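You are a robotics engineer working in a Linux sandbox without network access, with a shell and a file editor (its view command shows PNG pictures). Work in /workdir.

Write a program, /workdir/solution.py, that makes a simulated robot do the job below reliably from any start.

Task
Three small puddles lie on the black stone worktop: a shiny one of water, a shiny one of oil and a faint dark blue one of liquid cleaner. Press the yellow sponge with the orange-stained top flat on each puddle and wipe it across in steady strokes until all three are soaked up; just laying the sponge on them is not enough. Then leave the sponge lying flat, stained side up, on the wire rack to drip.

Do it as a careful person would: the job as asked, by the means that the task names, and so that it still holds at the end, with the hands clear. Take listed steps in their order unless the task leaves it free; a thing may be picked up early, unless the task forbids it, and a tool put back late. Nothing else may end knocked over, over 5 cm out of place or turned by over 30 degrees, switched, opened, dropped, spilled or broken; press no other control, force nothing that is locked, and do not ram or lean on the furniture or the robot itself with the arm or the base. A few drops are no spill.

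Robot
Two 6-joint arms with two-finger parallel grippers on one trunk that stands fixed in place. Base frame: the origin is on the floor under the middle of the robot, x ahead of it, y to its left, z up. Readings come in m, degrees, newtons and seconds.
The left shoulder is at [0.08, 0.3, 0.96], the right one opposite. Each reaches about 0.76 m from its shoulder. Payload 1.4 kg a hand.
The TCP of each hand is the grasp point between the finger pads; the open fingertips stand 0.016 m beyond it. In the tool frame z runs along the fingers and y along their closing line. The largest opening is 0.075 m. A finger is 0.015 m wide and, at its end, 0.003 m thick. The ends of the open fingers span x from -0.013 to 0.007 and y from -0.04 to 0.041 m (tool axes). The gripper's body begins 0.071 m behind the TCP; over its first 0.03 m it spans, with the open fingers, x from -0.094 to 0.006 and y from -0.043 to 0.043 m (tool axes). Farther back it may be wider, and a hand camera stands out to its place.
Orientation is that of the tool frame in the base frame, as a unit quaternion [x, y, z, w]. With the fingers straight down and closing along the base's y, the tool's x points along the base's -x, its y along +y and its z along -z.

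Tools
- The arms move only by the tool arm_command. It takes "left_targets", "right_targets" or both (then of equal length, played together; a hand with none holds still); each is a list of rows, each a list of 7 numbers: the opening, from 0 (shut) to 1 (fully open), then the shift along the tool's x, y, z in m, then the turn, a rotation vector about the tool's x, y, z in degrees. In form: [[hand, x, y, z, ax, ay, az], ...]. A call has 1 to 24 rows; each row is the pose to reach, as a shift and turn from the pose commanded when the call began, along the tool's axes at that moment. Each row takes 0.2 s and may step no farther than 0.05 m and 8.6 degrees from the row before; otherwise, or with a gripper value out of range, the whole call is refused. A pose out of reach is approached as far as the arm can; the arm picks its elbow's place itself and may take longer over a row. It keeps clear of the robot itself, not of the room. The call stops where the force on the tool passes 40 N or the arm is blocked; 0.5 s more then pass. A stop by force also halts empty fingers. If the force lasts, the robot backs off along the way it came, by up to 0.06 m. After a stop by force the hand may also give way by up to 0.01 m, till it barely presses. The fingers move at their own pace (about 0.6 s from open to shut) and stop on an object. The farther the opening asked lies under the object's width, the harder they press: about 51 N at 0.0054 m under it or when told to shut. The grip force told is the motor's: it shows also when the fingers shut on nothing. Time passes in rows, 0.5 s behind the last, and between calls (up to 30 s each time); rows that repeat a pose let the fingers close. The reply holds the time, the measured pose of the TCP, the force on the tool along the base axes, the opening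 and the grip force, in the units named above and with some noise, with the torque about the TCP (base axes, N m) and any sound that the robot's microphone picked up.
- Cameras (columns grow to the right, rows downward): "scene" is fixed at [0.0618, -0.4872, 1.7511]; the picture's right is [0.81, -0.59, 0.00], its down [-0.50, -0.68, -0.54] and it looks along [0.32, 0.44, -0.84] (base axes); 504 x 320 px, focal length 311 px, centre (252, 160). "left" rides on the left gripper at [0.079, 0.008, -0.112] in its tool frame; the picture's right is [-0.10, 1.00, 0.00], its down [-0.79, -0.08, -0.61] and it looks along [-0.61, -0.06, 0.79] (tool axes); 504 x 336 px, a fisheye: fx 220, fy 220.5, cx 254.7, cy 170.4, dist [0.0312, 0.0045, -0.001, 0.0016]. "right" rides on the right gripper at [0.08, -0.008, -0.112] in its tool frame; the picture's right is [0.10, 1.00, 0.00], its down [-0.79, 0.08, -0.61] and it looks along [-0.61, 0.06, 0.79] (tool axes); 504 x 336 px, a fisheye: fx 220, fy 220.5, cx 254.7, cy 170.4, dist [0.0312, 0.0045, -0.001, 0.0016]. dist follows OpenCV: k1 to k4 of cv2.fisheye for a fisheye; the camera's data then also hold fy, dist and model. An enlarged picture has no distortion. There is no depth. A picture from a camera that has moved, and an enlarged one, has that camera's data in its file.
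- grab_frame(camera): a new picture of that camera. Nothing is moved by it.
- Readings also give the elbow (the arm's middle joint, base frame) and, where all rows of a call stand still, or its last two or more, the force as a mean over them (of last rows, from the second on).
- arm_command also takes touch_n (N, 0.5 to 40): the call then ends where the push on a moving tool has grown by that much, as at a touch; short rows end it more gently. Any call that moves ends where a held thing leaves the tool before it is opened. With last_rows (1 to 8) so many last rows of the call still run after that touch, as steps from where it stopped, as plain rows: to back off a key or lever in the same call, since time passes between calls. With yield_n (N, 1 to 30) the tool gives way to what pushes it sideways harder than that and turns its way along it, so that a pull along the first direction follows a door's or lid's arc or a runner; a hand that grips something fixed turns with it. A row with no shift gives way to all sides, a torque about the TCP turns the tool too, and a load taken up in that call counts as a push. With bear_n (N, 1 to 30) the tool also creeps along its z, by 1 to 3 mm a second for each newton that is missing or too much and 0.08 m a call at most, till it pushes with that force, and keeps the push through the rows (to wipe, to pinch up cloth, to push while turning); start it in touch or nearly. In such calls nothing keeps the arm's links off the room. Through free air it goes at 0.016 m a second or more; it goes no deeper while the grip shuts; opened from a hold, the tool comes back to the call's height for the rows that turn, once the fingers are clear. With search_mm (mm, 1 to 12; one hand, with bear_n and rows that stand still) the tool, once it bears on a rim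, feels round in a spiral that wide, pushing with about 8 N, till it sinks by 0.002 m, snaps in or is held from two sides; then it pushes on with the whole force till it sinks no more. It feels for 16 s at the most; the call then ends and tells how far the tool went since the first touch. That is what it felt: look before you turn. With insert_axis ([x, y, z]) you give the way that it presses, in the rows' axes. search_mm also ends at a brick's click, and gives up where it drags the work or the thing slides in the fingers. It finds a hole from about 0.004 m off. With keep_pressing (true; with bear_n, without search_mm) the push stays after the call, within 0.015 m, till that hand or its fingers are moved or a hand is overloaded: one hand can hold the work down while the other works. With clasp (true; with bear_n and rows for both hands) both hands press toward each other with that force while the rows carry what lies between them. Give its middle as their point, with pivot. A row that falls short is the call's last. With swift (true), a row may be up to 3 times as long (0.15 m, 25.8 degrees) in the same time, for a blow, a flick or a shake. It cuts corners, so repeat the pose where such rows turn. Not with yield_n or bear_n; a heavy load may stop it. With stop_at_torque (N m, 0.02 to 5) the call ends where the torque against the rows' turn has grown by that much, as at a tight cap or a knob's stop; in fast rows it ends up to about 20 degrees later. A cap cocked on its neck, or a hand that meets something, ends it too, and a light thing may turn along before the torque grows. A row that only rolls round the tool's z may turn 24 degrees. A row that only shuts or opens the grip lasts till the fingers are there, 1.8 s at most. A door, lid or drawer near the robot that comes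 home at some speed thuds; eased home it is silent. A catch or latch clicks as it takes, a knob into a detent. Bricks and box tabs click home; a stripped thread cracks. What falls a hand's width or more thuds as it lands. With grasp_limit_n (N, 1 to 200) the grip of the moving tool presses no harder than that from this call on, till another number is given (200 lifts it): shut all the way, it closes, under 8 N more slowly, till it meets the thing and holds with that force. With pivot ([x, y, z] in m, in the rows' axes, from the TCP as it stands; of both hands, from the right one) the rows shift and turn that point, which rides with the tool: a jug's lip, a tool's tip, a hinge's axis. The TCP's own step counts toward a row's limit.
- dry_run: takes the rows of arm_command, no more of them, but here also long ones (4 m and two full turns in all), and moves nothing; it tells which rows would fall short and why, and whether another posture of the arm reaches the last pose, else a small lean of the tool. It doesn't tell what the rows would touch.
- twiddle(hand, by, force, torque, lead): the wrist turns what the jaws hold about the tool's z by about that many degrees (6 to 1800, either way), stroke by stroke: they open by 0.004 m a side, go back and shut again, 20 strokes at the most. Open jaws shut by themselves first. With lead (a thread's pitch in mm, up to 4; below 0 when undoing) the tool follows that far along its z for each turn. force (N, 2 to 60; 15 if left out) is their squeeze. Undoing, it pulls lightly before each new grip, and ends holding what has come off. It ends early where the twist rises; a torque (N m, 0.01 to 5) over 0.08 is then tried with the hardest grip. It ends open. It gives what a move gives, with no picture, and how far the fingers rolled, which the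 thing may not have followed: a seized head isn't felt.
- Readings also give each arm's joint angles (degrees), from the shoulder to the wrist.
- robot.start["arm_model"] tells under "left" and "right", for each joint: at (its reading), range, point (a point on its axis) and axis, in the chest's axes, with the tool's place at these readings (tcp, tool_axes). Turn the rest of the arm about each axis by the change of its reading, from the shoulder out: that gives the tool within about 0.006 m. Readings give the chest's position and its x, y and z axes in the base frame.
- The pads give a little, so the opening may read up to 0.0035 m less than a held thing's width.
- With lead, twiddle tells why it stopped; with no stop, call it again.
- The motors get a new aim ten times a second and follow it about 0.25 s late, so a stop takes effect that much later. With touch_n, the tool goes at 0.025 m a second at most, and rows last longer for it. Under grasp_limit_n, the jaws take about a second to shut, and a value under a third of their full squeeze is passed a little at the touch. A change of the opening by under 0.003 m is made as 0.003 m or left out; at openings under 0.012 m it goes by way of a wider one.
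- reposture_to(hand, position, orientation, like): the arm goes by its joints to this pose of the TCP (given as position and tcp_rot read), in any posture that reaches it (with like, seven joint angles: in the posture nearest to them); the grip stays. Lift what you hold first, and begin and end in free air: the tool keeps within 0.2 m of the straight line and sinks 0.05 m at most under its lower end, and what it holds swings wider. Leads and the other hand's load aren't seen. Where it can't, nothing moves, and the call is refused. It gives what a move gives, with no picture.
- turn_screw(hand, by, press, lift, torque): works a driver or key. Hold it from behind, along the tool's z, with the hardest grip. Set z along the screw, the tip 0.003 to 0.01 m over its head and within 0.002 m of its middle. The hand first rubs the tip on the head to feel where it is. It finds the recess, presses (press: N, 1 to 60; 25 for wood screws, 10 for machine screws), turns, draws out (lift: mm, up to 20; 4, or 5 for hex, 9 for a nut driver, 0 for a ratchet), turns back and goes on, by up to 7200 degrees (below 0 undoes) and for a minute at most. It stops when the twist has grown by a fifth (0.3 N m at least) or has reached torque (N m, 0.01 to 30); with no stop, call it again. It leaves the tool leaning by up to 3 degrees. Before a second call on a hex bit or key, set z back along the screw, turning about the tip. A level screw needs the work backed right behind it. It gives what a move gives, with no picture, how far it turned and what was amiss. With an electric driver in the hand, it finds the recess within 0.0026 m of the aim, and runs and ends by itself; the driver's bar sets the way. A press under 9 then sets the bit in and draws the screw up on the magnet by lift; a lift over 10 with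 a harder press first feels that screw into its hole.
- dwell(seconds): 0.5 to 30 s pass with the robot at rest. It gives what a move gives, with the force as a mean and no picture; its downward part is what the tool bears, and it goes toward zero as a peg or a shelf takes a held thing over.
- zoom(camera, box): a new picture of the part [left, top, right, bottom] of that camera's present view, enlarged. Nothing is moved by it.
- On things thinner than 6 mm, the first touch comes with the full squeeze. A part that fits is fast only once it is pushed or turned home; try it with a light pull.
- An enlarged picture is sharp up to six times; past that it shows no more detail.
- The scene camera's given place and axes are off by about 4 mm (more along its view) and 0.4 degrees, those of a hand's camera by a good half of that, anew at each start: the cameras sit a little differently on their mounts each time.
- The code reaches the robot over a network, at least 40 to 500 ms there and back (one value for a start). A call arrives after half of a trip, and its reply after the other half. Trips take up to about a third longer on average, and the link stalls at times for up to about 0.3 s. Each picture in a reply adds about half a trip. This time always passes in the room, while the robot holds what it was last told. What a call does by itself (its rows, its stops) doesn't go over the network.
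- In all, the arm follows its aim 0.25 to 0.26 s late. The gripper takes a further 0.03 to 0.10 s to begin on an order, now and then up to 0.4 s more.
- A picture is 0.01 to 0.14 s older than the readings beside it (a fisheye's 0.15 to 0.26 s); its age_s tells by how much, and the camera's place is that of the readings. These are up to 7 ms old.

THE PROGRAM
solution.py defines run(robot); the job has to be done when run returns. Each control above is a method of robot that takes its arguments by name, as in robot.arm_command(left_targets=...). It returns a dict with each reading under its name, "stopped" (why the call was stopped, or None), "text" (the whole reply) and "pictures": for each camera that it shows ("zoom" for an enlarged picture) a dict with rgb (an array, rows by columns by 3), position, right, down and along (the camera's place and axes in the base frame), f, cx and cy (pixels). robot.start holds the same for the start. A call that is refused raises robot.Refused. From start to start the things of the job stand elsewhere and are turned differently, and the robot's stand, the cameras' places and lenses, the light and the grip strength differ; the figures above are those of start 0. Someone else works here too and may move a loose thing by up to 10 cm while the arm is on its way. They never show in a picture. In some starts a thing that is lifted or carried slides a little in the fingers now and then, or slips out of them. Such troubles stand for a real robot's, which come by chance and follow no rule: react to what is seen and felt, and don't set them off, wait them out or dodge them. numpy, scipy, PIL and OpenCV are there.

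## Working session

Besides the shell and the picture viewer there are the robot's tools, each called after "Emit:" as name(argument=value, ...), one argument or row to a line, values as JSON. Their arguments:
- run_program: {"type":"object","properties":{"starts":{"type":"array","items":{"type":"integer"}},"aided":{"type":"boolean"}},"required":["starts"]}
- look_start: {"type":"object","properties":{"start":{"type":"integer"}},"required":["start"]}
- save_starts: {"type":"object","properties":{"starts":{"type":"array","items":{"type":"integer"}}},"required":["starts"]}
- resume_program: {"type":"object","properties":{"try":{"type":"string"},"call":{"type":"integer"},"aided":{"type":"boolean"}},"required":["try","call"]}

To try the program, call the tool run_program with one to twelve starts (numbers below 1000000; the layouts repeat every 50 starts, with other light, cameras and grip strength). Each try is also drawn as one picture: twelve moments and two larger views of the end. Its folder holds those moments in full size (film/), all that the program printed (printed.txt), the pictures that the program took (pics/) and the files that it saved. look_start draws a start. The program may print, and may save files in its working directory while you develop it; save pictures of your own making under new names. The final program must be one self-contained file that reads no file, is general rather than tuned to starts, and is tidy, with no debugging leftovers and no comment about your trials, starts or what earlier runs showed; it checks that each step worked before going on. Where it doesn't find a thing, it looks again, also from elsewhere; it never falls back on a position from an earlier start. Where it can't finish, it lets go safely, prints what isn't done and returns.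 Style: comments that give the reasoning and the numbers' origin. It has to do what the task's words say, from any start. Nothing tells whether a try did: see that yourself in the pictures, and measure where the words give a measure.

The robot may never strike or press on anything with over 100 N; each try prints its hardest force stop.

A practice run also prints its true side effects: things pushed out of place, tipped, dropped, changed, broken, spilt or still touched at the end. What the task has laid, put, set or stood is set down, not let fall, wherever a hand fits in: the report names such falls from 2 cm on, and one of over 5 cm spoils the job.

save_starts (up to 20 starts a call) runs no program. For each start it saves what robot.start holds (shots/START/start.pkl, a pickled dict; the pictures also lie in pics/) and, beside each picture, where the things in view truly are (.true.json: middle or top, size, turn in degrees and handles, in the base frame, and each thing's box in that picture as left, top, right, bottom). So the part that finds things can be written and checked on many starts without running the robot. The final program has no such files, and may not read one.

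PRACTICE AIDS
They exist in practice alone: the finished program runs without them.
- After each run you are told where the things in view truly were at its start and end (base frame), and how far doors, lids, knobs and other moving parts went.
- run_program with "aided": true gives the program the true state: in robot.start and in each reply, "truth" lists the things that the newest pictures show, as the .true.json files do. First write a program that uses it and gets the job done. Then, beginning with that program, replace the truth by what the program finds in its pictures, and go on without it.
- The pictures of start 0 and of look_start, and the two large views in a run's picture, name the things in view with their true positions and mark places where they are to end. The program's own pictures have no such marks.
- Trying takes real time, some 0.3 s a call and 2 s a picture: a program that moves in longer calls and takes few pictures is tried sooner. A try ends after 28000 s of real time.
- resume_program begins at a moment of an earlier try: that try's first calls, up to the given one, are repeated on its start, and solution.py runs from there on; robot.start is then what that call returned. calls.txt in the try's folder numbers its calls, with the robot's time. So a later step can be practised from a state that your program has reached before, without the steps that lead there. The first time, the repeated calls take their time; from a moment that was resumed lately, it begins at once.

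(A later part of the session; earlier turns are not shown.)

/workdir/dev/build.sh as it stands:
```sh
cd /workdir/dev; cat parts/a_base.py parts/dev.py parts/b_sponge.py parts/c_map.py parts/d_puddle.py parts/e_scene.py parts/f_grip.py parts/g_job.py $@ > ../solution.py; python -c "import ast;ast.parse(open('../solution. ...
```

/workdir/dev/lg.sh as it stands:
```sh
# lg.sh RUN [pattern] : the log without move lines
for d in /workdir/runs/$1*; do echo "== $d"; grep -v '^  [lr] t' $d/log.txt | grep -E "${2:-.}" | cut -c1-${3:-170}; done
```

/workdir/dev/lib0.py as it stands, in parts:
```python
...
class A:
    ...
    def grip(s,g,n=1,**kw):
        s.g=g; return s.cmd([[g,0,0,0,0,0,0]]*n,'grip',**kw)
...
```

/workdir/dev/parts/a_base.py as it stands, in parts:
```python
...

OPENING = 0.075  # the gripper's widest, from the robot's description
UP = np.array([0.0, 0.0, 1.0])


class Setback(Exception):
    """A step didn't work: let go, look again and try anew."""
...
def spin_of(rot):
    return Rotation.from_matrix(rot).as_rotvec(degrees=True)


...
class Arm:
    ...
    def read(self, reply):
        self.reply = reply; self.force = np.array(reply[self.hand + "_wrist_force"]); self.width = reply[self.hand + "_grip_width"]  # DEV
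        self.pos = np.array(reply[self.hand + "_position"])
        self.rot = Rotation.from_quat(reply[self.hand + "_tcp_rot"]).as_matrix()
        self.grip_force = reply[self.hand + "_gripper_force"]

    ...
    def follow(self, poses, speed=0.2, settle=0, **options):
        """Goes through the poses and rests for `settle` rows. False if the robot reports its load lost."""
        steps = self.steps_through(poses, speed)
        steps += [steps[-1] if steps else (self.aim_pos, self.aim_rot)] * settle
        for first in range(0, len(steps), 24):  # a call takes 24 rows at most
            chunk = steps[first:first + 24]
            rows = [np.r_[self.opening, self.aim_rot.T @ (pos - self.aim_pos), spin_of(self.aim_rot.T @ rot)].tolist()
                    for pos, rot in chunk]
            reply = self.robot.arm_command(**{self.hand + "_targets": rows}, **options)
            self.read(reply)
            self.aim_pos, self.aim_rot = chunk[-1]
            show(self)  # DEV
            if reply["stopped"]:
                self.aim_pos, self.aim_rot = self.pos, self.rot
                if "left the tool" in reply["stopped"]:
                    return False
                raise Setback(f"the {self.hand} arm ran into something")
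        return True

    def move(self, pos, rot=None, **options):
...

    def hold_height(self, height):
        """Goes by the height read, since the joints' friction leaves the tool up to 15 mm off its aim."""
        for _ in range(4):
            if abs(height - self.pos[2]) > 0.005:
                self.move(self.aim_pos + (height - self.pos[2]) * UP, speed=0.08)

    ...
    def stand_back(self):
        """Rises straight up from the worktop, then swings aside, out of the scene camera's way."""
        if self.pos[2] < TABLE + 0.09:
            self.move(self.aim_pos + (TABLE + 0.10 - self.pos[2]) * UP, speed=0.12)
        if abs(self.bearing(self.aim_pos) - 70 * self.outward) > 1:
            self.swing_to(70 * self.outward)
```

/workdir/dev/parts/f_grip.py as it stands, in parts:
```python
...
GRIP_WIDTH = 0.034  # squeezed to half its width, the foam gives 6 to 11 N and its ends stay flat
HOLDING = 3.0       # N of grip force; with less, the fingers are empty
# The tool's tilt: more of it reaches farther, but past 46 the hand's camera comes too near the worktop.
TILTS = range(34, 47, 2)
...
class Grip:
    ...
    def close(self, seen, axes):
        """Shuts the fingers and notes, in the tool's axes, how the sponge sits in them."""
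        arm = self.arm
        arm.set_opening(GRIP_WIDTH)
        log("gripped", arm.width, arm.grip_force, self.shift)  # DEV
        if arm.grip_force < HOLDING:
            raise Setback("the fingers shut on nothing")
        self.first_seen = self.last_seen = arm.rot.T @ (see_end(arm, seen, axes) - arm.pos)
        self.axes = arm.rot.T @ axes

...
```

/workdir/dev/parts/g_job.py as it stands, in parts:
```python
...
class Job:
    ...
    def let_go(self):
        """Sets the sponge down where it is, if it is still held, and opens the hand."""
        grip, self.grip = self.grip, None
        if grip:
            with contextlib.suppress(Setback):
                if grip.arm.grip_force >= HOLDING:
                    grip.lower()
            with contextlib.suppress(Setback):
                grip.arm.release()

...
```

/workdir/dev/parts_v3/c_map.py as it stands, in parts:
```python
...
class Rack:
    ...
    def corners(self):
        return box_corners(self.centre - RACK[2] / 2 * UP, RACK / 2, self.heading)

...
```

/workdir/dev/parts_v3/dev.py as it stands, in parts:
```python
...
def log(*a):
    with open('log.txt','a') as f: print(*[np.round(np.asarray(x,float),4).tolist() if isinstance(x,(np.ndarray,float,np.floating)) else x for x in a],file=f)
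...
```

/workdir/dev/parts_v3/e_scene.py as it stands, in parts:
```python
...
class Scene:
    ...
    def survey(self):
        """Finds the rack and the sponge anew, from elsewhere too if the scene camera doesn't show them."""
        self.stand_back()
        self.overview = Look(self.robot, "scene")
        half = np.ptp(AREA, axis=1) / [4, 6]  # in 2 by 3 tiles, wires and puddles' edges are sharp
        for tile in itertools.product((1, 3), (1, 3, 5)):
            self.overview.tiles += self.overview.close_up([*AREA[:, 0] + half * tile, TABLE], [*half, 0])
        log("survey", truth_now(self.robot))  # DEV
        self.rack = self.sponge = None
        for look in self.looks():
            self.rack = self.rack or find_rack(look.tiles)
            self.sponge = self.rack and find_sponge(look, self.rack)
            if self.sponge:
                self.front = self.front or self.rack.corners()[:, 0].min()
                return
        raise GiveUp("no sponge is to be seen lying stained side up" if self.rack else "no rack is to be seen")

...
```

```bash
cd /workdir/runs; grep "out of reach" 014_start40/printed.txt | cut -c1-400 | head; cut -c1-150 028_start40/log.txt | head -70
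```

```text
Not done: the sponge lies out of reach
  l t=1.7 p=[0.306, 0.298, 0.995] off=[0, 0, -5] rot=[0, 1, 0] tilt=1 hd=-0 F=[-1.3, -0.9, -1.7] w=0.075 gf=0.1
  l t=5.4 p=[0.157, 0.558, 1.038] off=[1, -5, -2] rot=[0, 0, 0] tilt=12 hd=70 F=[0.7, 0.5, 1.5] w=0.075 gf=0.0
  r t=7.3 p=[0.306, -0.3, 0.995] off=[-1, 0, -5] rot=[0, 1, 0] tilt=1 hd=-0 F=[-0.5, -0.7, -2.6] w=0.075 gf=0.0
  r t=11.0 p=[0.157, -0.562, 1.04] off=[1, 1, 0] rot=[0, 0, 0] tilt=12 hd=-70 F=[-1.1, 5.1, -4.9] w=0.075 gf=0.2
survey ([0.639, -0.033, 0.917], 89.4, 0.932)
rack [0.6474, 0.1483, 0.918] -0.1768 0.4662
scene fit [0.7867, -0.3191, 0.917] -3.7804 0.5 False
scene fit [0.6368, -0.0492, 0.917] 89.7534 1.0 False
  hue step 9.2021
take right [46] None
nudge right [0.6368, -0.0492, 0.917] -45 0 46 [-0.0141, -0.0141, 0.0]
  r t=21.8 p=[0.317, -0.189, 1.043] off=[0, -1, 3] rot=[0, 0, 0] tilt=13 hd=24 F=[-1.4, -1.4, -0.9] w=0.0308 gf=0.0
  r t=24.3 p=[0.574, -0.109, 1.006] off=[-4, 1, 3] rot=[0, 0, -1] tilt=46 hd=45 F=[-6.7, -0.7, -2.5] w=0.0308 gf=0.2
hand fit [0.0061, 0.0197, 0.0015] [1.9438, -1.1902, 1.7531] 1.0 0.0 [0.0056, 0.0194, 0.0008]
SETBACK the sponge isn't where it was seen ([0.639, -0.033, 0.917], 89.4, 0.932)
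  r t=31.5 p=[0.154, -0.561, 1.038] off=[-2, 2, -2] rot=[0, 0, 0] tilt=12 hd=-70 F=[-0.9, 3.2, -3.0] w=0.0308 gf=0.0
survey ([0.639, -0.033, 0.917], 89.4, 0.932)
rack [0.6474, 0.1483, 0.918] -0.1637 0.4657
scene fit [0.7869, -0.3187, 0.917] -3.5155 0.4917 False
scene fit [0.6368, -0.0493, 0.917] 89.7801 1.0 False
  hue step 9.186
take right [46] None
nudge right [0.6368, -0.0493, 0.917] -45 0 46 [-0.0141, -0.0141, 0.0]
  r t=42.1 p=[0.315, -0.189, 1.039] off=[-2, 0, -1] rot=[0, 0, 0] tilt=12 hd=24 F=[-0.7, -0.8, -1.1] w=0.0308 gf=0.1
  r t=44.6 p=[0.574, -0.108, 1.004] off=[-5, 1, 1] rot=[0, 0, 0] tilt=46 hd=46 F=[-8.7, -2.3, -2.2] w=0.0308 gf=0.1
hand fit [0.0059, 0.02, 0.0013] [1.8839, -1.2553, 1.7802] 1.0 0.0 [0.0056, 0.0197, 0.0008]
  r t=47.2 p=[0.628, -0.04, 0.975] off=[1, 2, 7] rot=[0, -1, 0] tilt=47 hd=46 F=[0.5, 0.0, -0.3] w=0.0308 gf=0.0
  r t=49.3 p=[0.631, -0.04, 0.946] off=[5, 3, 19] rot=[1, -2, 0] tilt=49 hd=46 F=[-10.3, -4.2, 0.1] w=0.0277 gf=0.6
  r t=51.0 p=[0.633, -0.037, 0.944] off=[6, 5, 28] rot=[2, -3, 0] tilt=50 hd=46 F=[-10.6, -3.9, 1.3] w=0.0277 gf=0.3
  r t=52.8 p=[0.635, -0.037, 0.941] off=[8, 5, 36] rot=[2, -4, 0] tilt=51 hd=46 F=[-11.2, -4.7, 3.2] w=0.0277 gf=0.8
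  r t=54.6 p=[0.638, -0.037, 0.94] off=[11, 5, 42] rot=[3, -5, 0] tilt=52 hd=46 F=[8.1, 2.3, 9.1] w=0.0277 gf=0.6
pressed [0.005, 0.0022, -0.0036] ([0.645, -0.03, 0.916], 88.7, 0.938)
  r t=59.4 p=[0.628, -0.036, 0.942] off=[19, 11, 44] rot=[4, -8, 0] tilt=54 hd=1 F=[-7.5, -4.8, 2.1] w=0.0275 gf=0.6
nudged [0.0132, 0.0078, -0.0014] ([0.648, -0.037, 0.917], 52.6, 0.934)
  r t=61.8 p=[0.607, -0.048, 0.995] off=[-1, -1, 7] rot=[0, -1, 0] tilt=47 hd=1 F=[-10.1, -6.8, -4.3] w=0.0306 gf=0.1
  r t=67.4 p=[0.155, -0.561, 1.04] off=[-1, 3, 0] rot=[0, 0, 0] tilt=12 hd=-70 F=[-1.5, 4.4, -3.9] w=0.0306 gf=0.1
survey ([0.632, -0.048, 0.917], 40.9, 0.932)
rack [0.6473, 0.1504, 0.918] -0.123 0.4679
scene fit [0.6297, -0.0643, 0.917] 41.7149 1.0 False
  hue step 10.33
scene fit [0.7738, -0.3032, 0.917] 88.6895 0.625 False
take right [46] 46
  r t=78.2 p=[0.323, -0.209, 1.039] off=[-2, 0, -1] rot=[0, 0, 0] tilt=12 hd=19 F=[-5.2, -2.4, -5.4] w=0.075 gf=0.1
  r t=80.7 p=[0.555, -0.126, 0.987] off=[-4, 1, 1] rot=[0, 0, 0] tilt=46 hd=41 F=[-5.1, -0.8, -1.4] w=0.075 gf=0.1
hand fit [0.0043, 0.0189, 0.0019] [-2.0626, 0.6987, 1.9352] 0.9833 0.0009 [0.006, 0.0186, 0.0036]
  r t=83.9 p=[0.566, -0.114, 0.952] off=[-1, -1, 9] rot=[0, 0, 0] tilt=46 hd=43 F=[-0.1, 0.5, 1.1] w=0.075 gf=0.0
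  end [-0.0021, 0.003, -0.0013] [-0.0894, -0.0066, 0.0235] [0.078, 0.033, 0.037]
  r t=86.0 p=[0.567, -0.103, 0.936] off=[-3, -2, 3] rot=[0, 0, 0] tilt=46 hd=44 F=[-4.2, -2.0, -0.4] w=0.075 gf=0.1
  end [-0.0001, 0.0032, -0.0014] [-0.0838, 0.0006, 0.0089] [0.095, 0.04, 0.038]
  r t=88.0 p=[0.582, -0.09, 0.945] off=[-1, -1, 5] rot=[0, -1, 0] tilt=47 hd=44 F=[-6.8, -2.7, -1.0] w=0.075 gf=0.1
  end [-0.0025, 0.002, -0.0008] [-0.0609, 0.0004, 0.017] [0.091, 0.042, 0.038]
  r t=90.0 p=[0.596, -0.08, 0.943] off=[0, -2, 5] rot=[0, -1, 0] tilt=47 hd=44 F=[-10.1, -3.0, -2.3] w=0.075 gf=0.0
  end [-0.0014, 0.0014, -0.0008] [-0.0451, -0.0007, 0.0151] [0.107, 0.044, 0.047]
  r t=92.2 p=[0.613, -0.063, 0.944] off=[0, -1, 6] rot=[0, -1, 0] tilt=47 hd=44 F=[-7.8, -3.1, -1.8] w=0.075 gf=0.0
  end [-0.0005, 0.0004, -0.0011] [-0.0222, 0.0009, 0.0166] [0.128, 0.06, 0.056]
  r t=94.5 p=[0.63, -0.049, 0.943] off=[1, -2, 7] rot=[0, -1, 0] tilt=47 hd=44 F=[-8.0, -3.2, -1.9] w=0.075 gf=0.1
  end [-0.0001, -0.0004, -0.0012] [-0.0003, -0.0001, 0.016] [0.137, 0.071, 0.06]
  r t=96.3 p=[0.63, -0.048, 0.936] off=[1, -1, 9] rot=[0, -1, 0] tilt=47 hd=44 F=[1.4, -0.7, 1.3] w=0.075 gf=0.0
  end [0.0002, 0.0, -0.0013] [-0.0001, 0.0002, 0.009] [0.139, 0.069, 0.061]
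  r t=98.1 p=[0.63, -0.048, 0.925] off=[1, 0, 7] rot=[0, 0, 0] tilt=46 hd=44 F=[2.7, 0.2, 1.9] w=0.075 gf=0.0
  end [0.0006, 0.0004, -0.0016] [-0.0003, 0.0003, -0.0017] [0.157, 0.069, 0.058]
entered
  r t=100.6 p=[0.633, -0.046, 0.926] off=[3, 1, 8] rot=[1, -1, 0] tilt=47 hd=44 F=[5.7, 1.4, 3.2] w=0.035 gf=11.0
gripped 0.035 11.0 [0.0041, 0.0197, -0.0014]
DONE ([0.634, -0.046, 0.917], 40.6, 0.934)
  r t=103.3 p=[0.631, -0.047, 0.921] off=[2, 0, 4] rot=[1, -1, 0] tilt=47 hd=44 F=[3.6, 0.9, 1.2] w=0.0748 gf=0.1
  r t=105.0 p=[0.619, -0.056, 0.964] off=[0, 2, -13] rot=[0, 1, 0] tilt=45 hd=44 F=[-0.9, -0.4, -2.9] w=0.0748 gf=0.0
```

```bash
cd /workdir/dev; cp -r parts parts_v4; python - <<'E'
import re
def sub(f,a,b):
    s=open(f).read(); assert s.count(a)==1,(f,a,s.count(a)); open(f,'w').write(s.replace(a,b))
A='parts/a_base.py'
sub(A,'''            if reply["stopped"]:
                self.aim_pos, self.aim_rot = self.pos, self.rot
                if "left the tool" in reply["stopped"]:
                    return False
                raise Setback(f"the {self.hand} arm ran into something")
        return True
''','''            if "out of reach" in reply["text"]: log("SHORT", [l for l in reply["text"].splitlines() if "out of reach" in l])  # DEV
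            # Falling short isn't reported as a stop. With a degree counted as 4 mm, the soft joints
            # alone leave the tool up to 25 mm off its aim, and up to 10 cm while it presses and drags.
            gap = np.linalg.norm(self.pos - self.aim_pos) + 0.004 * np.linalg.norm(spin_of(self.rot.T @ self.aim_rot))
            fell_short = "out of reach" in reply["text"] and gap > (0.12 if "bear_n" in options else 0.03)
            if reply["stopped"] or fell_short:
                self.aim_pos, self.aim_rot = self.pos, self.rot
                if "left the tool" in (reply["stopped"] or ""):
                    return False
                raise Setback(f"the {self.hand} arm " + ("fell short" if fell_short else "ran into something"))
        return True
''')
sub(A,'''    def hold_height(self, height):''','''    def holds(self):
        """Whether the fingers press on something. A grip that has just given way gets a second to close again."""
        if self.grip_force < HOLDING:
            self.follow([], settle=5)
        return self.grip_force >= HOLDING

    def hold_height(self, height):''')
sub(A,'''OPENING = 0.075  # the gripper's widest, from the robot's description
''','''OPENING = 0.075  # the gripper's widest, from the robot's description
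HOLDING = 3.0    # N of grip force, half of what the squeezed foam gives; with less, the fingers are empty
''')
F='parts/f_grip.py'
sub(F,'''HOLDING = 3.0       # N of grip force; with less, the fingers are empty
''','')
sub(F,'''        if arm.grip_force < HOLDING:
            raise Setback("the fingers shut on nothing")''','''        if not arm.holds():
            raise Setback("the fingers shut on nothing")''')
sub(F,'''        if arm.grip_force < HOLDING:
            raise Setback("the sponge slipped out")''','''        if not arm.holds():
            raise Setback("the sponge slipped out")''')
G='parts/g_job.py'
sub(G,'if grip.arm.grip_force >= HOLDING:','if grip.arm.holds():')
sub('parts/e_scene.py','''                self.front = self.front or self.rack.corners()[:, 0].min()
                return
''','''                self.front = self.front or self.rack.corners()[:, 0].min()
                return self.stand_back()  # a hand that has looked would be in the other one's way
''')
E
sh build.sh inj2.py; echo ok
```

```text
ok
```

Emit:
run_program(
  starts=[45],
  aided=true,
)

```text
start 45: the program ran to its end; ended at 456 s after 486 calls; force stops 0; side effects: none; picture: runs/031_start45/film.png
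truly, at the start (base frame, m): sponge middle [0.636, 0.029, 0.917]; drying rack top [0.65, 0.21, 0.918], turned 0.0 degrees; drying rack middle [0.65, 0.21, 0.909], turned 0.0 degrees; top left island unit drawer middle [0.617, 0.01, 0.769], slid to 0.0 (shut 0.0, open 0.475); middle island unit drawer middle [0.617, -0.6, 0.768], slid to 0.0 (shut 0.0, open 0.475)
truly, at the end (base frame, m): sponge middle [0.563, 0.256, 0.935]; drying rack top [0.65, 0.21, 0.918], turned 0.0 degrees
truly, parts that move: top left island unit drawer slides from 0 (shut) to 475 (open) mm: 0 at the start, 0 to 0 on the way, 0 at the end; middle island unit drawer slides from 0 (shut) to 475 (open) mm: 0 at the start, 0 to 0 on the way, 0 at the end; second left island unit drawer slides from 0 (shut) to 475 (open) mm: 0 at the start, 0 to 0 on the way, 0 at the end; third left island unit drawer slides from 0 (shut) to 475 (open) mm: 0 at the start, 0 to 0 on the way, 0 at the end
```

```bash
cd /workdir/dev; sh lg.sh 031 'SETBACK|SHORT|INJECT|DONE|GAVEUP|take|tow |nudge |survey|inset|flicker|aligned' 220; cat ../runs/031_start45/printed.txt
```

```text
== /workdir/runs/031_start45
survey ([0.636, 0.029, 0.917], -5.7, 0.932)
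survey ([0.636, 0.029, 0.917], -5.7, 0.932)
take right range(42, 48, 2) None
tow left [0.6423, 0.0235, 0.917] -5.6776 50 0 [-0.06, -0.02, 0.0] 15
survey ([0.58, 0.01, 0.917], 9.6, 0.932)
take right range(42, 48, 2) 42
SETBACK the sponge isn't where it was seen ([0.58, 0.01, 0.917], 9.6, 0.932)
survey ([0.58, 0.01, 0.917], 9.6, 0.932)
take right range(42, 48, 2) 42
INJECT drop -0.015 5
SHORT ["right hand out of reach, approached as far as the arm can: row 2 (row 2: the arm can't take that pose from this posture; short by 0.012 m and 0.0 degrees)"]
survey ([0.548, 0.041, 0.917], 5.7, 0.932)
inset -0.0793
take left [34, 36, 38, 40, 42, 44, 46] None
tow left [0.5531, 0.0355, 0.917] 5.4161 40 0.014 [-0.0, -0.02, 0.0] 0
survey ([0.55, 0.022, 0.917], 5.1, 0.932)
take left [34, 36, 38, 40, 42, 44, 46] 36
survey ([0.564, 0.255, 0.935], 0.0, 0.95)
inset 0.0549
DONE ([0.564, 0.255, 0.935], 0.0, 0.95)
survey ([0.564, 0.255, 0.935], 0.0, 0.95)
take left range(42, 48, 2) 42
INJECT drop -0.012 35
survey ([0.582, 0.064, 0.929], 3.2, 0.957)
aligned [4.3019, -0.9901, -0.6366]
inset -0.0558
take left [34, 36, 38, 40, 42, 44, 46] 44
tow left [0.5898, 0.0595, 0.9269] 4.7183 44 0 [-0.0, -0.04, -0.0099] 0
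survey ([0.581, 0.022, 0.917], 3.8, 0.932)
take left [34, 36, 38, 40, 42, 44, 46] 42
survey ([0.563, 0.254, 0.935], 0.0, 0.95)
inset 0.0551
DONE ([0.563, 0.254, 0.935], 0.0, 0.95)
survey ([0.563, 0.254, 0.935], 0.0, 0.95)
take left range(42, 48, 2) 42
INJECT drop 0.008 20
survey ([0.579, 0.096, 0.935], -10.2, 0.95)
inset -0.0278
take left [34, 36, 38, 40, 42, 44, 46] 34
survey ([0.563, 0.256, 0.935], 0.0, 0.95)
inset 0.055
DONE ([0.563, 0.256, 0.935], 0.0, 0.95)
```

View /workdir/runs/031_start45/film.png

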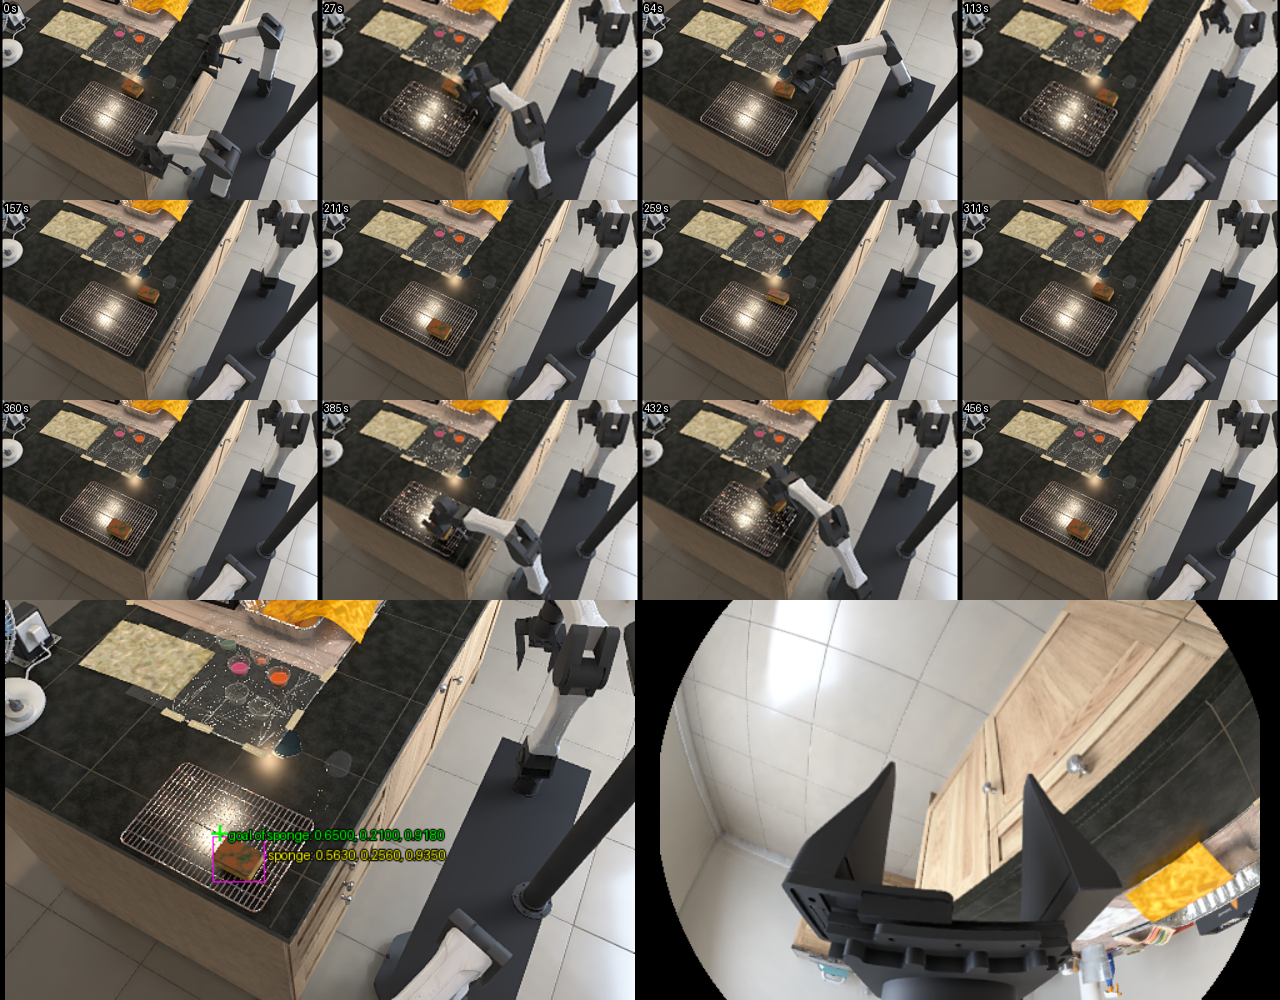

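```bash
cd /workdir/dev; sh build.sh
```

```text
(no output)
```

Emit:
run_program(
  starts=[345,346,348,319,316,340,317,338,306,330,305,315],
)

```text
start 345: the program ran to its end; ended at 430 s after 360 calls; force stops 0; side effects: none; picture: runs/032_start345/film.png
truly, at the start (base frame, m): sponge middle [0.636, 0.029, 0.917]; drying rack top [0.65, 0.21, 0.918], turned 0.0 degrees; drying rack middle [0.65, 0.21, 0.909], turned 0.0 degrees; top left island unit drawer middle [0.617, 0.01, 0.769], slid to 0.0 (shut 0.0, open 0.475); middle island unit drawer middle [0.617, -0.6, 0.768], slid to 0.0 (shut 0.0, open 0.475)
truly, at the end (base frame, m): sponge middle [0.561, 0.246, 0.935]; drying rack top [0.65, 0.21, 0.918], turned 0.0 degrees
truly, parts that move: top left island unit drawer slides from 0 (shut) to 475 (open) mm: 0 at the start, 0 to 0 on the way, 0 at the end; middle island unit drawer slides from 0 (shut) to 475 (open) mm: 0 at the start, 0 to 0 on the way, 0 at the end; second left island unit drawer slides from 0 (shut) to 475 (open) mm: 0 at the start, 0 to 0 on the way, 0 at the end; third left island unit drawer slides from 0 (shut) to 475 (open) mm: 0 at the start, 0 to 0 on the way, 0 at the end

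start 346: the program ran to its end; ended at 609 s after 452 calls; force stops 0; side effects: none; picture: runs/032_start346/film.png
truly, at the start (base frame, m): sponge middle [0.651, 0.012, 0.917]; drying rack top [0.65, 0.21, 0.918], turned 0.0 degrees; drying rack middle [0.65, 0.21, 0.909], turned 0.0 degrees; top left island unit drawer middle [0.617, 0.01, 0.769], slid to 0.0 (shut 0.0, open 0.475); middle island unit drawer middle [0.617, -0.6, 0.768], slid to 0.0 (shut 0.0, open 0.475)
truly, at the end (base frame, m): sponge middle [0.567, 0.249, 0.935]; drying rack top [0.65, 0.21, 0.918], turned 0.0 degrees
truly, parts that move: top left island unit drawer slides from 0 (shut) to 475 (open) mm: 0 at the start, 0 to 0 on the way, 0 at the end; middle island unit drawer slides from 0 (shut) to 475 (open) mm: 0 at the start, 0 to 0 on the way, 0 at the end; second left island unit drawer slides from 0 (shut) to 475 (open) mm: 0 at the start, 0 to 0 on the way, 0 at the end; third left island unit drawer slides from 0 (shut) to 475 (open) mm: 0 at the start, 0 to 0 on the way, 0 at the end

start 348: the program ran to its end; ended at 701 s after 533 calls; force stops 0; side effects: none; picture: runs/032_start348/film.png
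truly, at the start (base frame, m): sponge middle [0.614, 0.016, 0.917]; drying rack top [0.65, 0.21, 0.918], turned 0.0 degrees; drying rack middle [0.65, 0.21, 0.909], turned 0.0 degrees; top left island unit drawer middle [0.617, 0.01, 0.769], slid to 0.0 (shut 0.0, open 0.475); middle island unit drawer middle [0.617, -0.6, 0.768], slid to 0.0 (shut 0.0, open 0.475)
truly, at the end (base frame, m): sponge middle [0.558, 0.242, 0.935]; drying rack top [0.65, 0.21, 0.918], turned 0.0 degrees
truly, parts that move: top left island unit drawer slides from 0 (shut) to 475 (open) mm: 0 at the start, 0 to 0 on the way, 0 at the end; middle island unit drawer slides from 0 (shut) to 475 (open) mm: 0 at the start, 0 to 0 on the way, 0 at the end; second left island unit drawer slides from 0 (shut) to 475 (open) mm: 0 at the start, 0 to 0 on the way, 0 at the end; third left island unit drawer slides from 0 (shut) to 475 (open) mm: 0 at the start, 0 to 0 on the way, 0 at the end

start 319: the program ran to its end; ended at 523 s after 456 calls; force stops 0; side effects: none; picture: runs/032_start319/film.png
truly, at the start (base frame, m): sponge middle [0.651, -0.032, 0.917]; drying rack top [0.65, 0.16, 0.918], turned 0.0 degrees; drying rack middle [0.65, 0.16, 0.909], turned 0.0 degrees; top left island unit drawer middle [0.617, -0.04, 0.769], slid to 0.0 (shut 0.0, open 0.475)
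truly, at the end (base frame, m): sponge middle [0.56, 0.188, 0.935]; drying rack top [0.65, 0.16, 0.918], turned 0.0 degrees
truly, parts that move: top left island unit drawer slides from 0 (shut) to 475 (open) mm: 0 at the start, 0 to 0 on the way, 0 at the end; second left island unit drawer slides from 0 (shut) to 475 (open) mm: 0 at the start, 0 to 0 on the way, 0 at the end; third left island unit drawer slides from 0 (shut) to 475 (open) mm: 0 at the start, 0 to 0 on the way, 0 at the end

start 316: the program ran to its end; ended at 460 s after 405 calls; force stops 0; side effects: none; picture: runs/032_start316/film.png
truly, at the start (base frame, m): sponge middle [0.652, -0.085, 0.917]; drying rack top [0.65, 0.11, 0.918], turned 0.0 degrees; drying rack middle [0.65, 0.11, 0.909], turned 0.0 degrees; top left island unit drawer middle [0.617, -0.09, 0.769], slid to 0.0 (shut 0.0, open 0.475)
truly, at the end (base frame, m): sponge middle [0.563, 0.073, 0.935]; drying rack top [0.65, 0.11, 0.918], turned 0.0 degrees
truly, parts that move: top left island unit drawer slides from 0 (shut) to 475 (open) mm: 0 at the start, 0 to 0 on the way, 0 at the end; second left island unit drawer slides from 0 (shut) to 475 (open) mm: 0 at the start, 0 to 0 on the way, 0 at the end; third left island unit drawer slides from 0 (shut) to 475 (open) mm: 0 at the start, 0 to 0 on the way, 0 at the end

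start 340: the program ran to its end; ended at 512 s after 440 calls; force stops 0; side effects: none; picture: runs/032_start340/film.png
truly, at the start (base frame, m): sponge middle [0.639, -0.033, 0.917]; drying rack top [0.65, 0.16, 0.918], turned 0.0 degrees; drying rack middle [0.65, 0.16, 0.909], turned 0.0 degrees; top left island unit drawer middle [0.617, -0.04, 0.769], slid to 0.0 (shut 0.0, open 0.475)
truly, at the end (base frame, m): sponge middle [0.559, 0.194, 0.935]; drying rack top [0.65, 0.16, 0.918], turned 0.0 degrees
truly, parts that move: top left island unit drawer slides from 0 (shut) to 475 (open) mm: 0 at the start, 0 to 0 on the way, 0 at the end; second left island unit drawer slides from 0 (shut) to 475 (open) mm: 0 at the start, 0 to 0 on the way, 0 at the end; third left island unit drawer slides from 0 (shut) to 475 (open) mm: 0 at the start, 0 to 0 on the way, 0 at the end

start 317: the program ran to its end; ended at 465 s after 323 calls; force stops 0; side effects: none; picture: runs/032_start317/film.png
truly, at the start (base frame, m): sponge middle [0.594, 0.06, 0.917]; drying rack top [0.59, 0.264, 0.918], turned 0.0 degrees; drying rack middle [0.59, 0.264, 0.909], turned 0.0 degrees; middle island unit drawer middle [0.567, -0.55, 0.768], slid to 0.0 (shut 0.0, open 0.475); top left island unit drawer middle [0.567, 0.06, 0.769], slid to 0.0 (shut 0.0, open 0.475)
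truly, at the end (base frame, m): sponge middle [0.506, 0.281, 0.935]; drying rack top [0.59, 0.264, 0.918], turned 0.0 degrees
truly, parts that move: middle island unit drawer slides from 0 (shut) to 475 (open) mm: 0 at the start, 0 to 0 on the way, 0 at the end; top left island unit drawer slides from 0 (shut) to 475 (open) mm: 0 at the start, 0 to 0 on the way, 0 at the end; second left island unit drawer slides from 0 (shut) to 475 (open) mm: 0 at the start, 0 to 0 on the way, 0 at the end; third left island unit drawer slides from 0 (shut) to 475 (open) mm: 0 at the start, 0 to 0 on the way, 0 at the end
Not done: wiping up the puddles (the sponge isn't where it was seen).

start 338: the program ran to its end; ended at 531 s after 429 calls; force stops 0; side effects: none; picture: runs/032_start338/film.png
truly, at the start (base frame, m): sponge middle [0.554, 0.017, 0.917]; drying rack top [0.6, 0.229, 0.918], turned 176.0 degrees; drying rack middle [0.6, 0.229, 0.909], turned 176.0 degrees; middle island unit drawer middle [0.567, -0.6, 0.768], slid to 0.0 (shut 0.0, open 0.475)
truly, at the end (base frame, m): sponge middle [0.509, 0.263, 0.935]; drying rack top [0.6, 0.229, 0.918], turned 176.0 degrees
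truly, parts that move: middle island unit drawer slides from 0 (shut) to 475 (open) mm: 0 at the start, 0 to 0 on the way, 0 at the end; top left island unit drawer slides from 0 (shut) to 475 (open) mm: 0 at the start, 0 to 0 on the way, 0 at the end; second left island unit drawer slides from 0 (shut) to 475 (open) mm: 0 at the start, 0 to 0 on the way, 0 at the end; third left island unit drawer slides from 0 (shut) to 475 (open) mm: 0 at the start, 0 to 0 on the way, 0 at the end

start 306: the program ran to its end; ended at 538 s after 382 calls; force stops 0; side effects: none; picture: runs/032_start306/film.png
truly, at the start (base frame, m): sponge middle [0.563, -0.037, 0.917]; drying rack top [0.599, 0.177, 0.918], turned 5.0 degrees; drying rack middle [0.599, 0.177, 0.909], turned 5.0 degrees
truly, at the end (base frame, m): sponge middle [0.517, 0.136, 0.935]; drying rack top [0.599, 0.177, 0.918], turned 5.0 degrees
truly, parts that move: top left island unit drawer slides from 0 (shut) to 475 (open) mm: 0 at the start, 0 to 0 on the way, 0 at the end; second left island unit drawer slides from 0 (shut) to 475 (open) mm: 0 at the start, 0 to 0 on the way, 0 at the end; third left island unit drawer slides from 0 (shut) to 475 (open) mm: 0 at the start, 0 to 0 on the way, 0 at the end; middle island unit drawer slides from 0 (shut) to 475 (open) mm: 0 at the start, 0 to 0 on the way, 0 at the end

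start 330: the program ran to its end; ended at 500 s after 372 calls; force stops 0; side effects: none; picture: runs/032_start330/film.png
truly, at the start (base frame, m): sponge middle [0.567, -0.036, 0.917]; drying rack top [0.6, 0.16, 0.918], turned 0.0 degrees; drying rack middle [0.6, 0.16, 0.909], turned 0.0 degrees
truly, at the end (base frame, m): sponge middle [0.513, 0.105, 0.935]; drying rack top [0.6, 0.16, 0.918], turned 0.0 degrees
truly, parts that move: top left island unit drawer slides from 0 (shut) to 475 (open) mm: 0 at the start, 0 to 0 on the way, 0 at the end; second left island unit drawer slides from 0 (shut) to 475 (open) mm: 0 at the start, 0 to 0 on the way, 0 at the end; third left island unit drawer slides from 0 (shut) to 475 (open) mm: 0 at the start, 0 to 0 on the way, 0 at the end; middle island unit drawer slides from 0 (shut) to 475 (open) mm: 0 at the start, 0 to 0 on the way, 0 at the end

start 305: the program ran to its end; ended at 435 s after 405 calls; force stops 0; side effects: none; picture: runs/032_start305/film.png
truly, at the start (base frame, m): sponge middle [0.653, -0.09, 0.917]; drying rack top [0.65, 0.11, 0.918], turned 0.0 degrees; drying rack middle [0.65, 0.11, 0.909], turned 0.0 degrees; top left island unit drawer middle [0.617, -0.09, 0.769], slid to 0.0 (shut 0.0, open 0.475)
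truly, at the end (base frame, m): sponge middle [0.557, 0.062, 0.935]; drying rack top [0.65, 0.11, 0.918], turned 0.0 degrees
truly, parts that move: top left island unit drawer slides from 0 (shut) to 475 (open) mm: 0 at the start, 0 to 0 on the way, 0 at the end; second left island unit drawer slides from 0 (shut) to 475 (open) mm: 0 at the start, 0 to 0 on the way, 0 at the end; third left island unit drawer slides from 0 (shut) to 475 (open) mm: 0 at the start, 0 to 0 on the way, 0 at the end

start 315: the program ran to its end; ended at 448 s after 367 calls; force stops 0; side effects: none; picture: runs/032_start315/film.png
truly, at the start (base frame, m): sponge middle [0.653, -0.078, 0.917]; drying rack top [0.65, 0.11, 0.918], turned 0.0 degrees; drying rack middle [0.65, 0.11, 0.909], turned 0.0 degrees; top left island unit drawer middle [0.617, -0.09, 0.769], slid to 0.0 (shut 0.0, open 0.475)
truly, at the end (base frame, m): sponge middle [0.565, 0.071, 0.935]; drying rack top [0.65, 0.11, 0.918], turned 0.0 degrees
truly, parts that move: top left island unit drawer slides from 0 (shut) to 475 (open) mm: 0 at the start, 0 to 0 on the way, 0 at the end; second left island unit drawer slides from 0 (shut) to 475 (open) mm: 0 at the start, 0 to 0 on the way, 0 at the end; third left island unit drawer slides from 0 (shut) to 475 (open) mm: 0 at the start, 0 to 0 on the way, 0 at the end
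```

```bash
cd /workdir/dev; sh lg.sh 032 'SETBACK|SHORT|take|tow |nudge |inset|flicker|remains' 150
```

```text
== /workdir/runs/032_start305
take right [40, 42, 44, 46] None
nudge right [0.6468, -0.0878, 0.917] 15 0 42 [-0.0141, -0.0141, 0.0]
take right [40, 42, 44, 46] None
tow right [0.6447, -0.0869, 0.917] -11.7894 50 0.014 [-0.02, -0.02, 0.0] 15
take right [40, 42, 44, 46] 42
remains {'water': 0, 'oil': 0, 'cleaner': 0}
inset -0.1127
take right [46] 46
SETBACK the sponge isn't where it was seen 
inset -0.1128
take right [46] 46
inset 0.0398
== /workdir/runs/032_start306
take right [34, 36, 38, 40, 42, 44, 46] None
tow right [0.5658, -0.0298, 0.917] 84.4914 50 0.014 [-0.0, -0.0, 0.0] -30
take right [34, 36, 38, 40, 42, 44, 46] 36
remains {'water': 0, 'oil': 0, 'cleaner': 0}
inset -0.127
take right [46] 46
inset 0.0465
== /workdir/runs/032_start315
take right [42, 44, 46] None
nudge right [0.6566, -0.0747, 0.917] 30 0 46 [-0.0141, -0.0141, 0.0]
take right [42, 44, 46] 44
remains {'water': 0, 'oil': 0, 'cleaner': 0}
inset -0.098
take right [46] 46
inset 0.0479
== /workdir/runs/032_start316
take right [42, 44, 46] None
nudge right [0.6548, -0.0944, 0.917] -45 0 46 [-0.0141, -0.0141, 0.0]
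take right [42, 44, 46] None
tow right [0.6531, -0.104, 0.917] 43.59 48 0 [-0.02, -0.0, 0.0] -15
take right [42, 44, 46] 42
remains {'water': 0, 'oil': 0, 'cleaner': 0}
inset -0.1247
take right [46] 46
inset 0.0456
== /workdir/runs/032_start317
take right range(46, 48, 2) None
nudge left [0.5965, 0.0774, 0.917] 60 0 36 [-0.0141, -0.0141, -0.0]
SETBACK the sponge isn't where it was seen 
take right range(46, 48, 2) None
nudge left [0.5965, 0.0774, 0.917] 60 0 36 [-0.0141, -0.0141, 0.0]
take right range(46, 48, 2) None
tow left [0.5856, 0.0766, 0.917] -23.7325 40 0 [-0.04, -0.02, 0.0] 45
take right range(46, 48, 2) 46
SETBACK the sponge isn't where it was seen 
take right range(46, 48, 2) 46
SETBACK the sponge isn't in front of the hand's camera 
take right range(46, 48, 2) 46
SETBACK the sponge isn't where it was seen 
take right range(46, 48, 2) 46
SETBACK the sponge isn't where it was seen 
take right range(46, 48, 2) 46
SETBACK the sponge isn't where it was seen 
take right range(46, 48, 2) 46
SETBACK the sponge isn't in front of the hand's camera 
take right range(46, 48, 2) 46
SETBACK the sponge isn't where it was seen 
inset -0.1404
take left [34, 36, 38, 40, 42, 44, 46] None
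tow right [0.5568, 0.0625, 0.917] 36.2921 40 0 [-0.02, -0.0, 0.0] -15
take left [34, 36, 38, 40, 42, 44, 46] 34
SETBACK the sponge isn't where it was seen 
inset -0.1369
take left [34, 36, 38, 40, 42, 44, 46] 34
SETBACK the sponge isn't in front of the hand's camera 
inset -0.137
take left [34, 36, 38, 40, 42, 44, 46] 44
inset 0.0545
== /workdir/runs/032_start319
take right [42, 44, 46] None
tow right [0.644, -0.0447, 0.917] -5.6883 48 0.014 [-0.02, -0.02, 0.0] 15
SETBACK the sponge isn't where it was seen 
take right [42, 44, 46] None
tow right [0.644, -0.0447, 0.917] -5.6747 48 0.014 [-0.02, -0.02, 0.0] 15
take right [42, 44, 46] 46
remains {'water': 0, 'oil': 0, 'cleaner': 0}
inset -0.1056
take left [34, 36, 38, 40, 42, 44, 46] None
tow right [0.6265, -0.0569, 0.917] 9.2812 46 0 [-0.08, -0.0, 0.0] -30
take left [34, 36, 38, 40, 42, 44, 46] 40
inset 0.0555
== /workdir/runs/032_start330
take right [34, 36, 38, 40, 42, 44, 46] None
nudge right [0.5566, -0.0367, 0.917] -30 0 30 [-0.0, -0.02, 0.0]
SETBACK the sponge isn't where it was seen 
take right [34, 36, 38, 40, 42, 44, 46] None
nudge right [0.5565, -0.0367, 0.917] -30 0 30 [-0.0, -0.02, 0.0]
take right [34, 36, 38, 40, 42, 44, 46] None
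nudge right [0.5755, -0.0435, 0.917] -45 0 38 [-0.0, -0.0, 0.0]
take right [34, 36, 38, 40, 42, 44, 46] 42
remains {'water': 0, 'oil': 0, 'cleaner': 0}
inset -0.1284
take right [46] 46
inset 0.027
== /workdir/runs/032_start338
take right range(46, 48, 2) None
tow right [0.5487, 0.0121, 0.917] 87.0413 50 0.014 [-0.0, -0.0, 0.0] -30
take right range(46, 48, 2) 46
remains {'water': 0, 'oil': 0, 'cleaner': 0}
inset -0.1401
take left [34, 36, 38, 40, 42, 44, 46] None
tow right [0.5523, 0.0149, 0.917] 56.7997 40 0 [-0.02, -0.0, 0.0] -45
take left [34, 36, 38, 40, 42, 44, 46] 38
inset 0.0479
== /workdir/runs/032_start340
take right range(46, 48, 2) None
nudge right [0.6486, -0.0258, 0.917] -45 0 50 [-0.0179, -0.0089, 0.0]
take right range(46, 48, 2) None
tow right [0.64, -0.0289, 0.917] 41.7443 48 0 [-0.02, -0.02, 0.0] -15
take right range(46, 48, 2) 46
remains {'water': 0, 'oil': 0, 'cleaner': 0}
inset -0.1244
take left [34, 36, 38, 40, 42, 44, 46] None
tow right [0.6221, -0.0405, 0.917] 26.1038 42 0 [-0.06, -0.0, 0.0] -45
take left [34, 36, 38, 40, 42, 44, 46] 40
inset 0.0522
== /workdir/runs/032_start345
take right range(46, 48, 2) None
tow left [0.6341, 0.0342, 0.917] -4.7992 44 0.014 [-0.06, -0.02, 0.0] 15
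take right range(46, 48, 2) 46
SHORT ['right hand out of reach, approached as far as the arm can: row 6 (row 6: the arm is stretched; short by 0.004 m and 0.0 degrees)']
remains {'water': 0, 'oil': 0, 'cleaner': 0}
inset -0.0985
take left [34, 36, 38, 40, 42, 44, 46] 46
inset 0.0535
== /workdir/runs/032_start346
take right range(46, 48, 2) None
nudge right [0.6565, 0.0139, 0.917] 15 0 52 [-0.0141, -0.0141, 0.0]
take right range(46, 48, 2) None
tow right [0.6464, 0.0079, 0.917] 22.297 48 0.014 [-0.04, -0.02, 0.0] 0
take right range(46, 48, 2) 46
SHORT ['right hand out of reach, approached as far as the arm can: row 6 (row 6: the arm is stretched; short by 0.004 m and 0.0 degrees)']
remains {'water': 0, 'oil': 0, 'cleaner': 0}
inset -0.1355
take left [34, 36, 38, 40, 42, 44, 46] None
tow right [0.6112, -0.0076, 0.917] 22.0953 42 0 [-0.04, -0.0, 0.0] -30
take left [34, 36, 38, 40, 42, 44, 46] 40
inset 0.0544
== /workdir/runs/032_start348
take right range(46, 48, 2) None
tow left [0.6086, 0.0136, 0.917] -10.3034 44 0 [-0.04, -0.0, 0.0] 15
take right range(46, 48, 2) 46
flicker
SHORT ['right hand out of reach, approached as far as the arm can: row 5 (row 5: the arm is stretched; short by 0.004 m and 0.0 degrees)']
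remains {'water': 0, 'oil': 103, 'cleaner': 0}
take right [34, 36, 38, 40, 42, 44, 46] None
tow left [0.5754, 0.0246, 0.917] 4.5252 40 0.014 [-0.02, -0.02, 0.0] 0
take right [34, 36, 38, 40, 42, 44, 46] 42
SETBACK the sponge isn't where it was seen 
take right [34, 36, 38, 40, 42, 44, 46] 42
SHORT ["right hand out of reach, approached as far as the arm can: row 1 (row 1: the arm can't take that pose from this posture; short by 0.01 m and 0
remains {'water': 0, 'oil': 56, 'cleaner': 0}
inset -0.089
take left [34, 36, 38, 40, 42, 44, 46] None
tow left [0.5765, 0.0213, 0.917] 6.115 40 0.014 [-0.0, -0.02, 0.0] -15
take left [34, 36, 38, 40, 42, 44, 46] 40
inset 0.0516
```

```bash
cd /workdir/dev; sh lg.sh 032_start317 'SETBACK|hand fit|scene fit|rack |take|puddle|align' 200
```

```text
== /workdir/runs/032_start317
rack [0.5954, 0.2795, 0.918] 0.1366 0.4938
scene fit [0.5965, 0.0774, 0.917] 92.5847 1.0 False
aligned [0.6619, -2.5158, -0.3275]
puddle water [(0, 0.339, [0.455, -0.157], [0.074, 0.087]), (1, 0.298, [0.456, -0.157], [0.088, 0.092])]
puddle oil [(0, 0.039, [0.445, -0.037], [0.089, 0.084]), (1, 0.077, [0.458, -0.03], [0.064, 0.065])]
puddle cleaner [(0, 0.343, [0.596, -0.156], [0.076, 0.09]), (1, 0.196, [0.606, -0.156], [0.098, 0.09])]
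rack [0.5945, 0.2795, 0.918] 0.1122 0.4941
scene fit [0.5965, 0.0774, 0.917] 92.6131 1.0 False
take right range(46, 48, 2) None
hand fit [-0.0031, -0.0137, -0.0032] [1.9391, -1.0683, 1.8686] 0.9833 0.0 [-0.0026, -0.0169, 0.0]
SETBACK the sponge isn't where it was seen 
rack [0.5946, 0.2795, 0.918] 0.0768 0.4947
scene fit [0.5965, 0.0774, 0.917] 92.5863 1.0 False
take right range(46, 48, 2) None
hand fit [-0.003, -0.0139, -0.0032] [1.7068, -0.8946, 1.7887] 0.9667 0.0 [-0.0027, -0.0168, -0.0006]
rack [0.5944, 0.2795, 0.918] 0.117 0.4936
scene fit [0.5856, 0.0766, 0.917] -23.7325 1.0 False
take right range(46, 48, 2) None
hand fit [-0.0023, -0.0109, -0.0027] [-0.4351, 2.7459, 2.1985] 0.9917 -0.001 [-0.0009, -0.0151, 0.002]
rack [0.5945, 0.2795, 0.918] 0.1166 0.4936
scene fit [0.5471, 0.0565, 0.917] 22.1351 0.9917 False
take right range(46, 48, 2) 46
hand fit [0.0127, 0.0173, -0.0188] [0.2615, -4.2936, 10.3968] 0.7083 -0.0016 [0.0144, -0.005, -0.0274]
SETBACK the sponge isn't where it was seen 
rack [0.5945, 0.2795, 0.918] 0.0973 0.4935
scene fit [0.5471, 0.0565, 0.917] 22.1387 0.9917 False
take right range(46, 48, 2) 46
hand fit [0.0173, 0.017, -0.0133] [3.2934, -7.4045, 6.0486] 0.6333 -0.0014 [0.013, -0.0037, -0.0283]
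SETBACK the sponge isn't in front of the hand's camera 
rack [0.5944, 0.2795, 0.918] 0.1242 0.4933
scene fit [0.5568, 0.0626, 0.917] 36.3329 0.9917 False
take right range(46, 48, 2) 46
hand fit [-0.0056, 0.0041, -0.0086] [4.001, -3.4918, 12.5868] 0.7917 -0.0016 [0.0049, -0.0209, -0.0139]
SETBACK the sponge isn't where it was seen 
rack [0.5946, 0.2795, 0.918] 0.0902 0.4936
scene fit [0.5568, 0.0625, 0.917] 36.3945 0.9917 False
take right range(46, 48, 2) 46
hand fit [-0.0092, 0.0009, -0.0071] [2.2895, -3.5712, 9.8702] 0.6167 -0.0017 [-0.0024, -0.0176, -0.0127]
SETBACK the sponge isn't where it was seen 
rack [0.5953, 0.2795, 0.918] 0.1507 0.4933
scene fit [0.5568, 0.0625, 0.917] 36.3248 0.9917 False
take right range(46, 48, 2) 46
hand fit [-0.002, -0.0008, -0.012] [1.4424, -0.0692, 1.1773] 0.5917 -0.0016 [0.0003, -0.0042, -0.0121]
SETBACK the sponge isn't where it was seen 
rack [0.5946, 0.2795, 0.918] 0.0854 0.4931
scene fit [0.5568, 0.0625, 0.917] 36.2961 0.9833 False
take right range(46, 48, 2) 46
hand fit [-0.0025, -0.001, -0.0119] [0.7634, 0.5409, 1.4146] 0.6583 -0.0021 [0.0002, -0.0033, -0.011]
SETBACK the sponge isn't in front of the hand's camera 
rack [0.5944, 0.2795, 0.918] 0.1186 0.4927
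scene fit [0.5568, 0.0625, 0.917] 36.2132 0.9917 False
take right range(46, 48, 2) 46
hand fit [-0.0076, 0.0012, -0.008] [2.7357, -3.1613, 9.2693] 0.6167 -0.0015 [-0.0008, -0.017, -0.0128]
SETBACK the sponge isn't where it was seen 
rack [0.5951, 0.2795, 0.918] 0.1852 0.4938
scene fit [0.5568, 0.0625, 0.917] 36.2921 0.9917 False
take left [34, 36, 38, 40, 42, 44, 46] None
hand fit [-0.0048, -0.0056, 0.0094] [1.0981, 5.9258, -1.1109] 0.8333 -0.0015 [-0.0004, -0.0014, 0.0193]
rack [0.5945, 0.2795, 0.918] 0.1151 0.4927
scene fit [0.5392, 0.0588, 0.917] 20.2921 0.9583 False
take left [34, 36, 38, 40, 42, 44, 46] 34
hand fit [0.0241, -0.0021, -0.0009] [0.3934, 12.0637, 0.7958] 0.7917 -0.0007 [0.0365, 0.0002, 0.0252]
SETBACK the sponge isn't where it was seen 
rack [0.5954, 0.2795, 0.918] 0.1319 0.493
scene fit [0.5391, 0.0587, 0.917] 20.294 0.9667 False
take left [34, 36, 38, 40, 42, 44, 46] 34
hand fit [0.0249, -0.0017, -0.0007] [0.4315, 12.0247, 1.0161] 0.775 -0.0005 [0.0372, 0.0001, 0.0257]
SETBACK the sponge isn't in front of the hand's camera 
rack [0.5954, 0.2795, 0.918] 0.1354 0.4944
scene fit [0.5392, 0.0587, 0.917] 20.3502 0.9583 False
take left [34, 36, 38, 40, 42, 44, 46] 44
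hand fit [-0.0021, -0.0156, -0.0016] [-1.224, 7.3866, -2.0539] 0.8417 -0.0006 [0.0047, -0.008, 0.0102]
rack [0.5951, 0.2795, 0.918] 0.2 0.3472
scene fit [0.5078, 0.303, 0.935] -2.1212 0.9583 False
```

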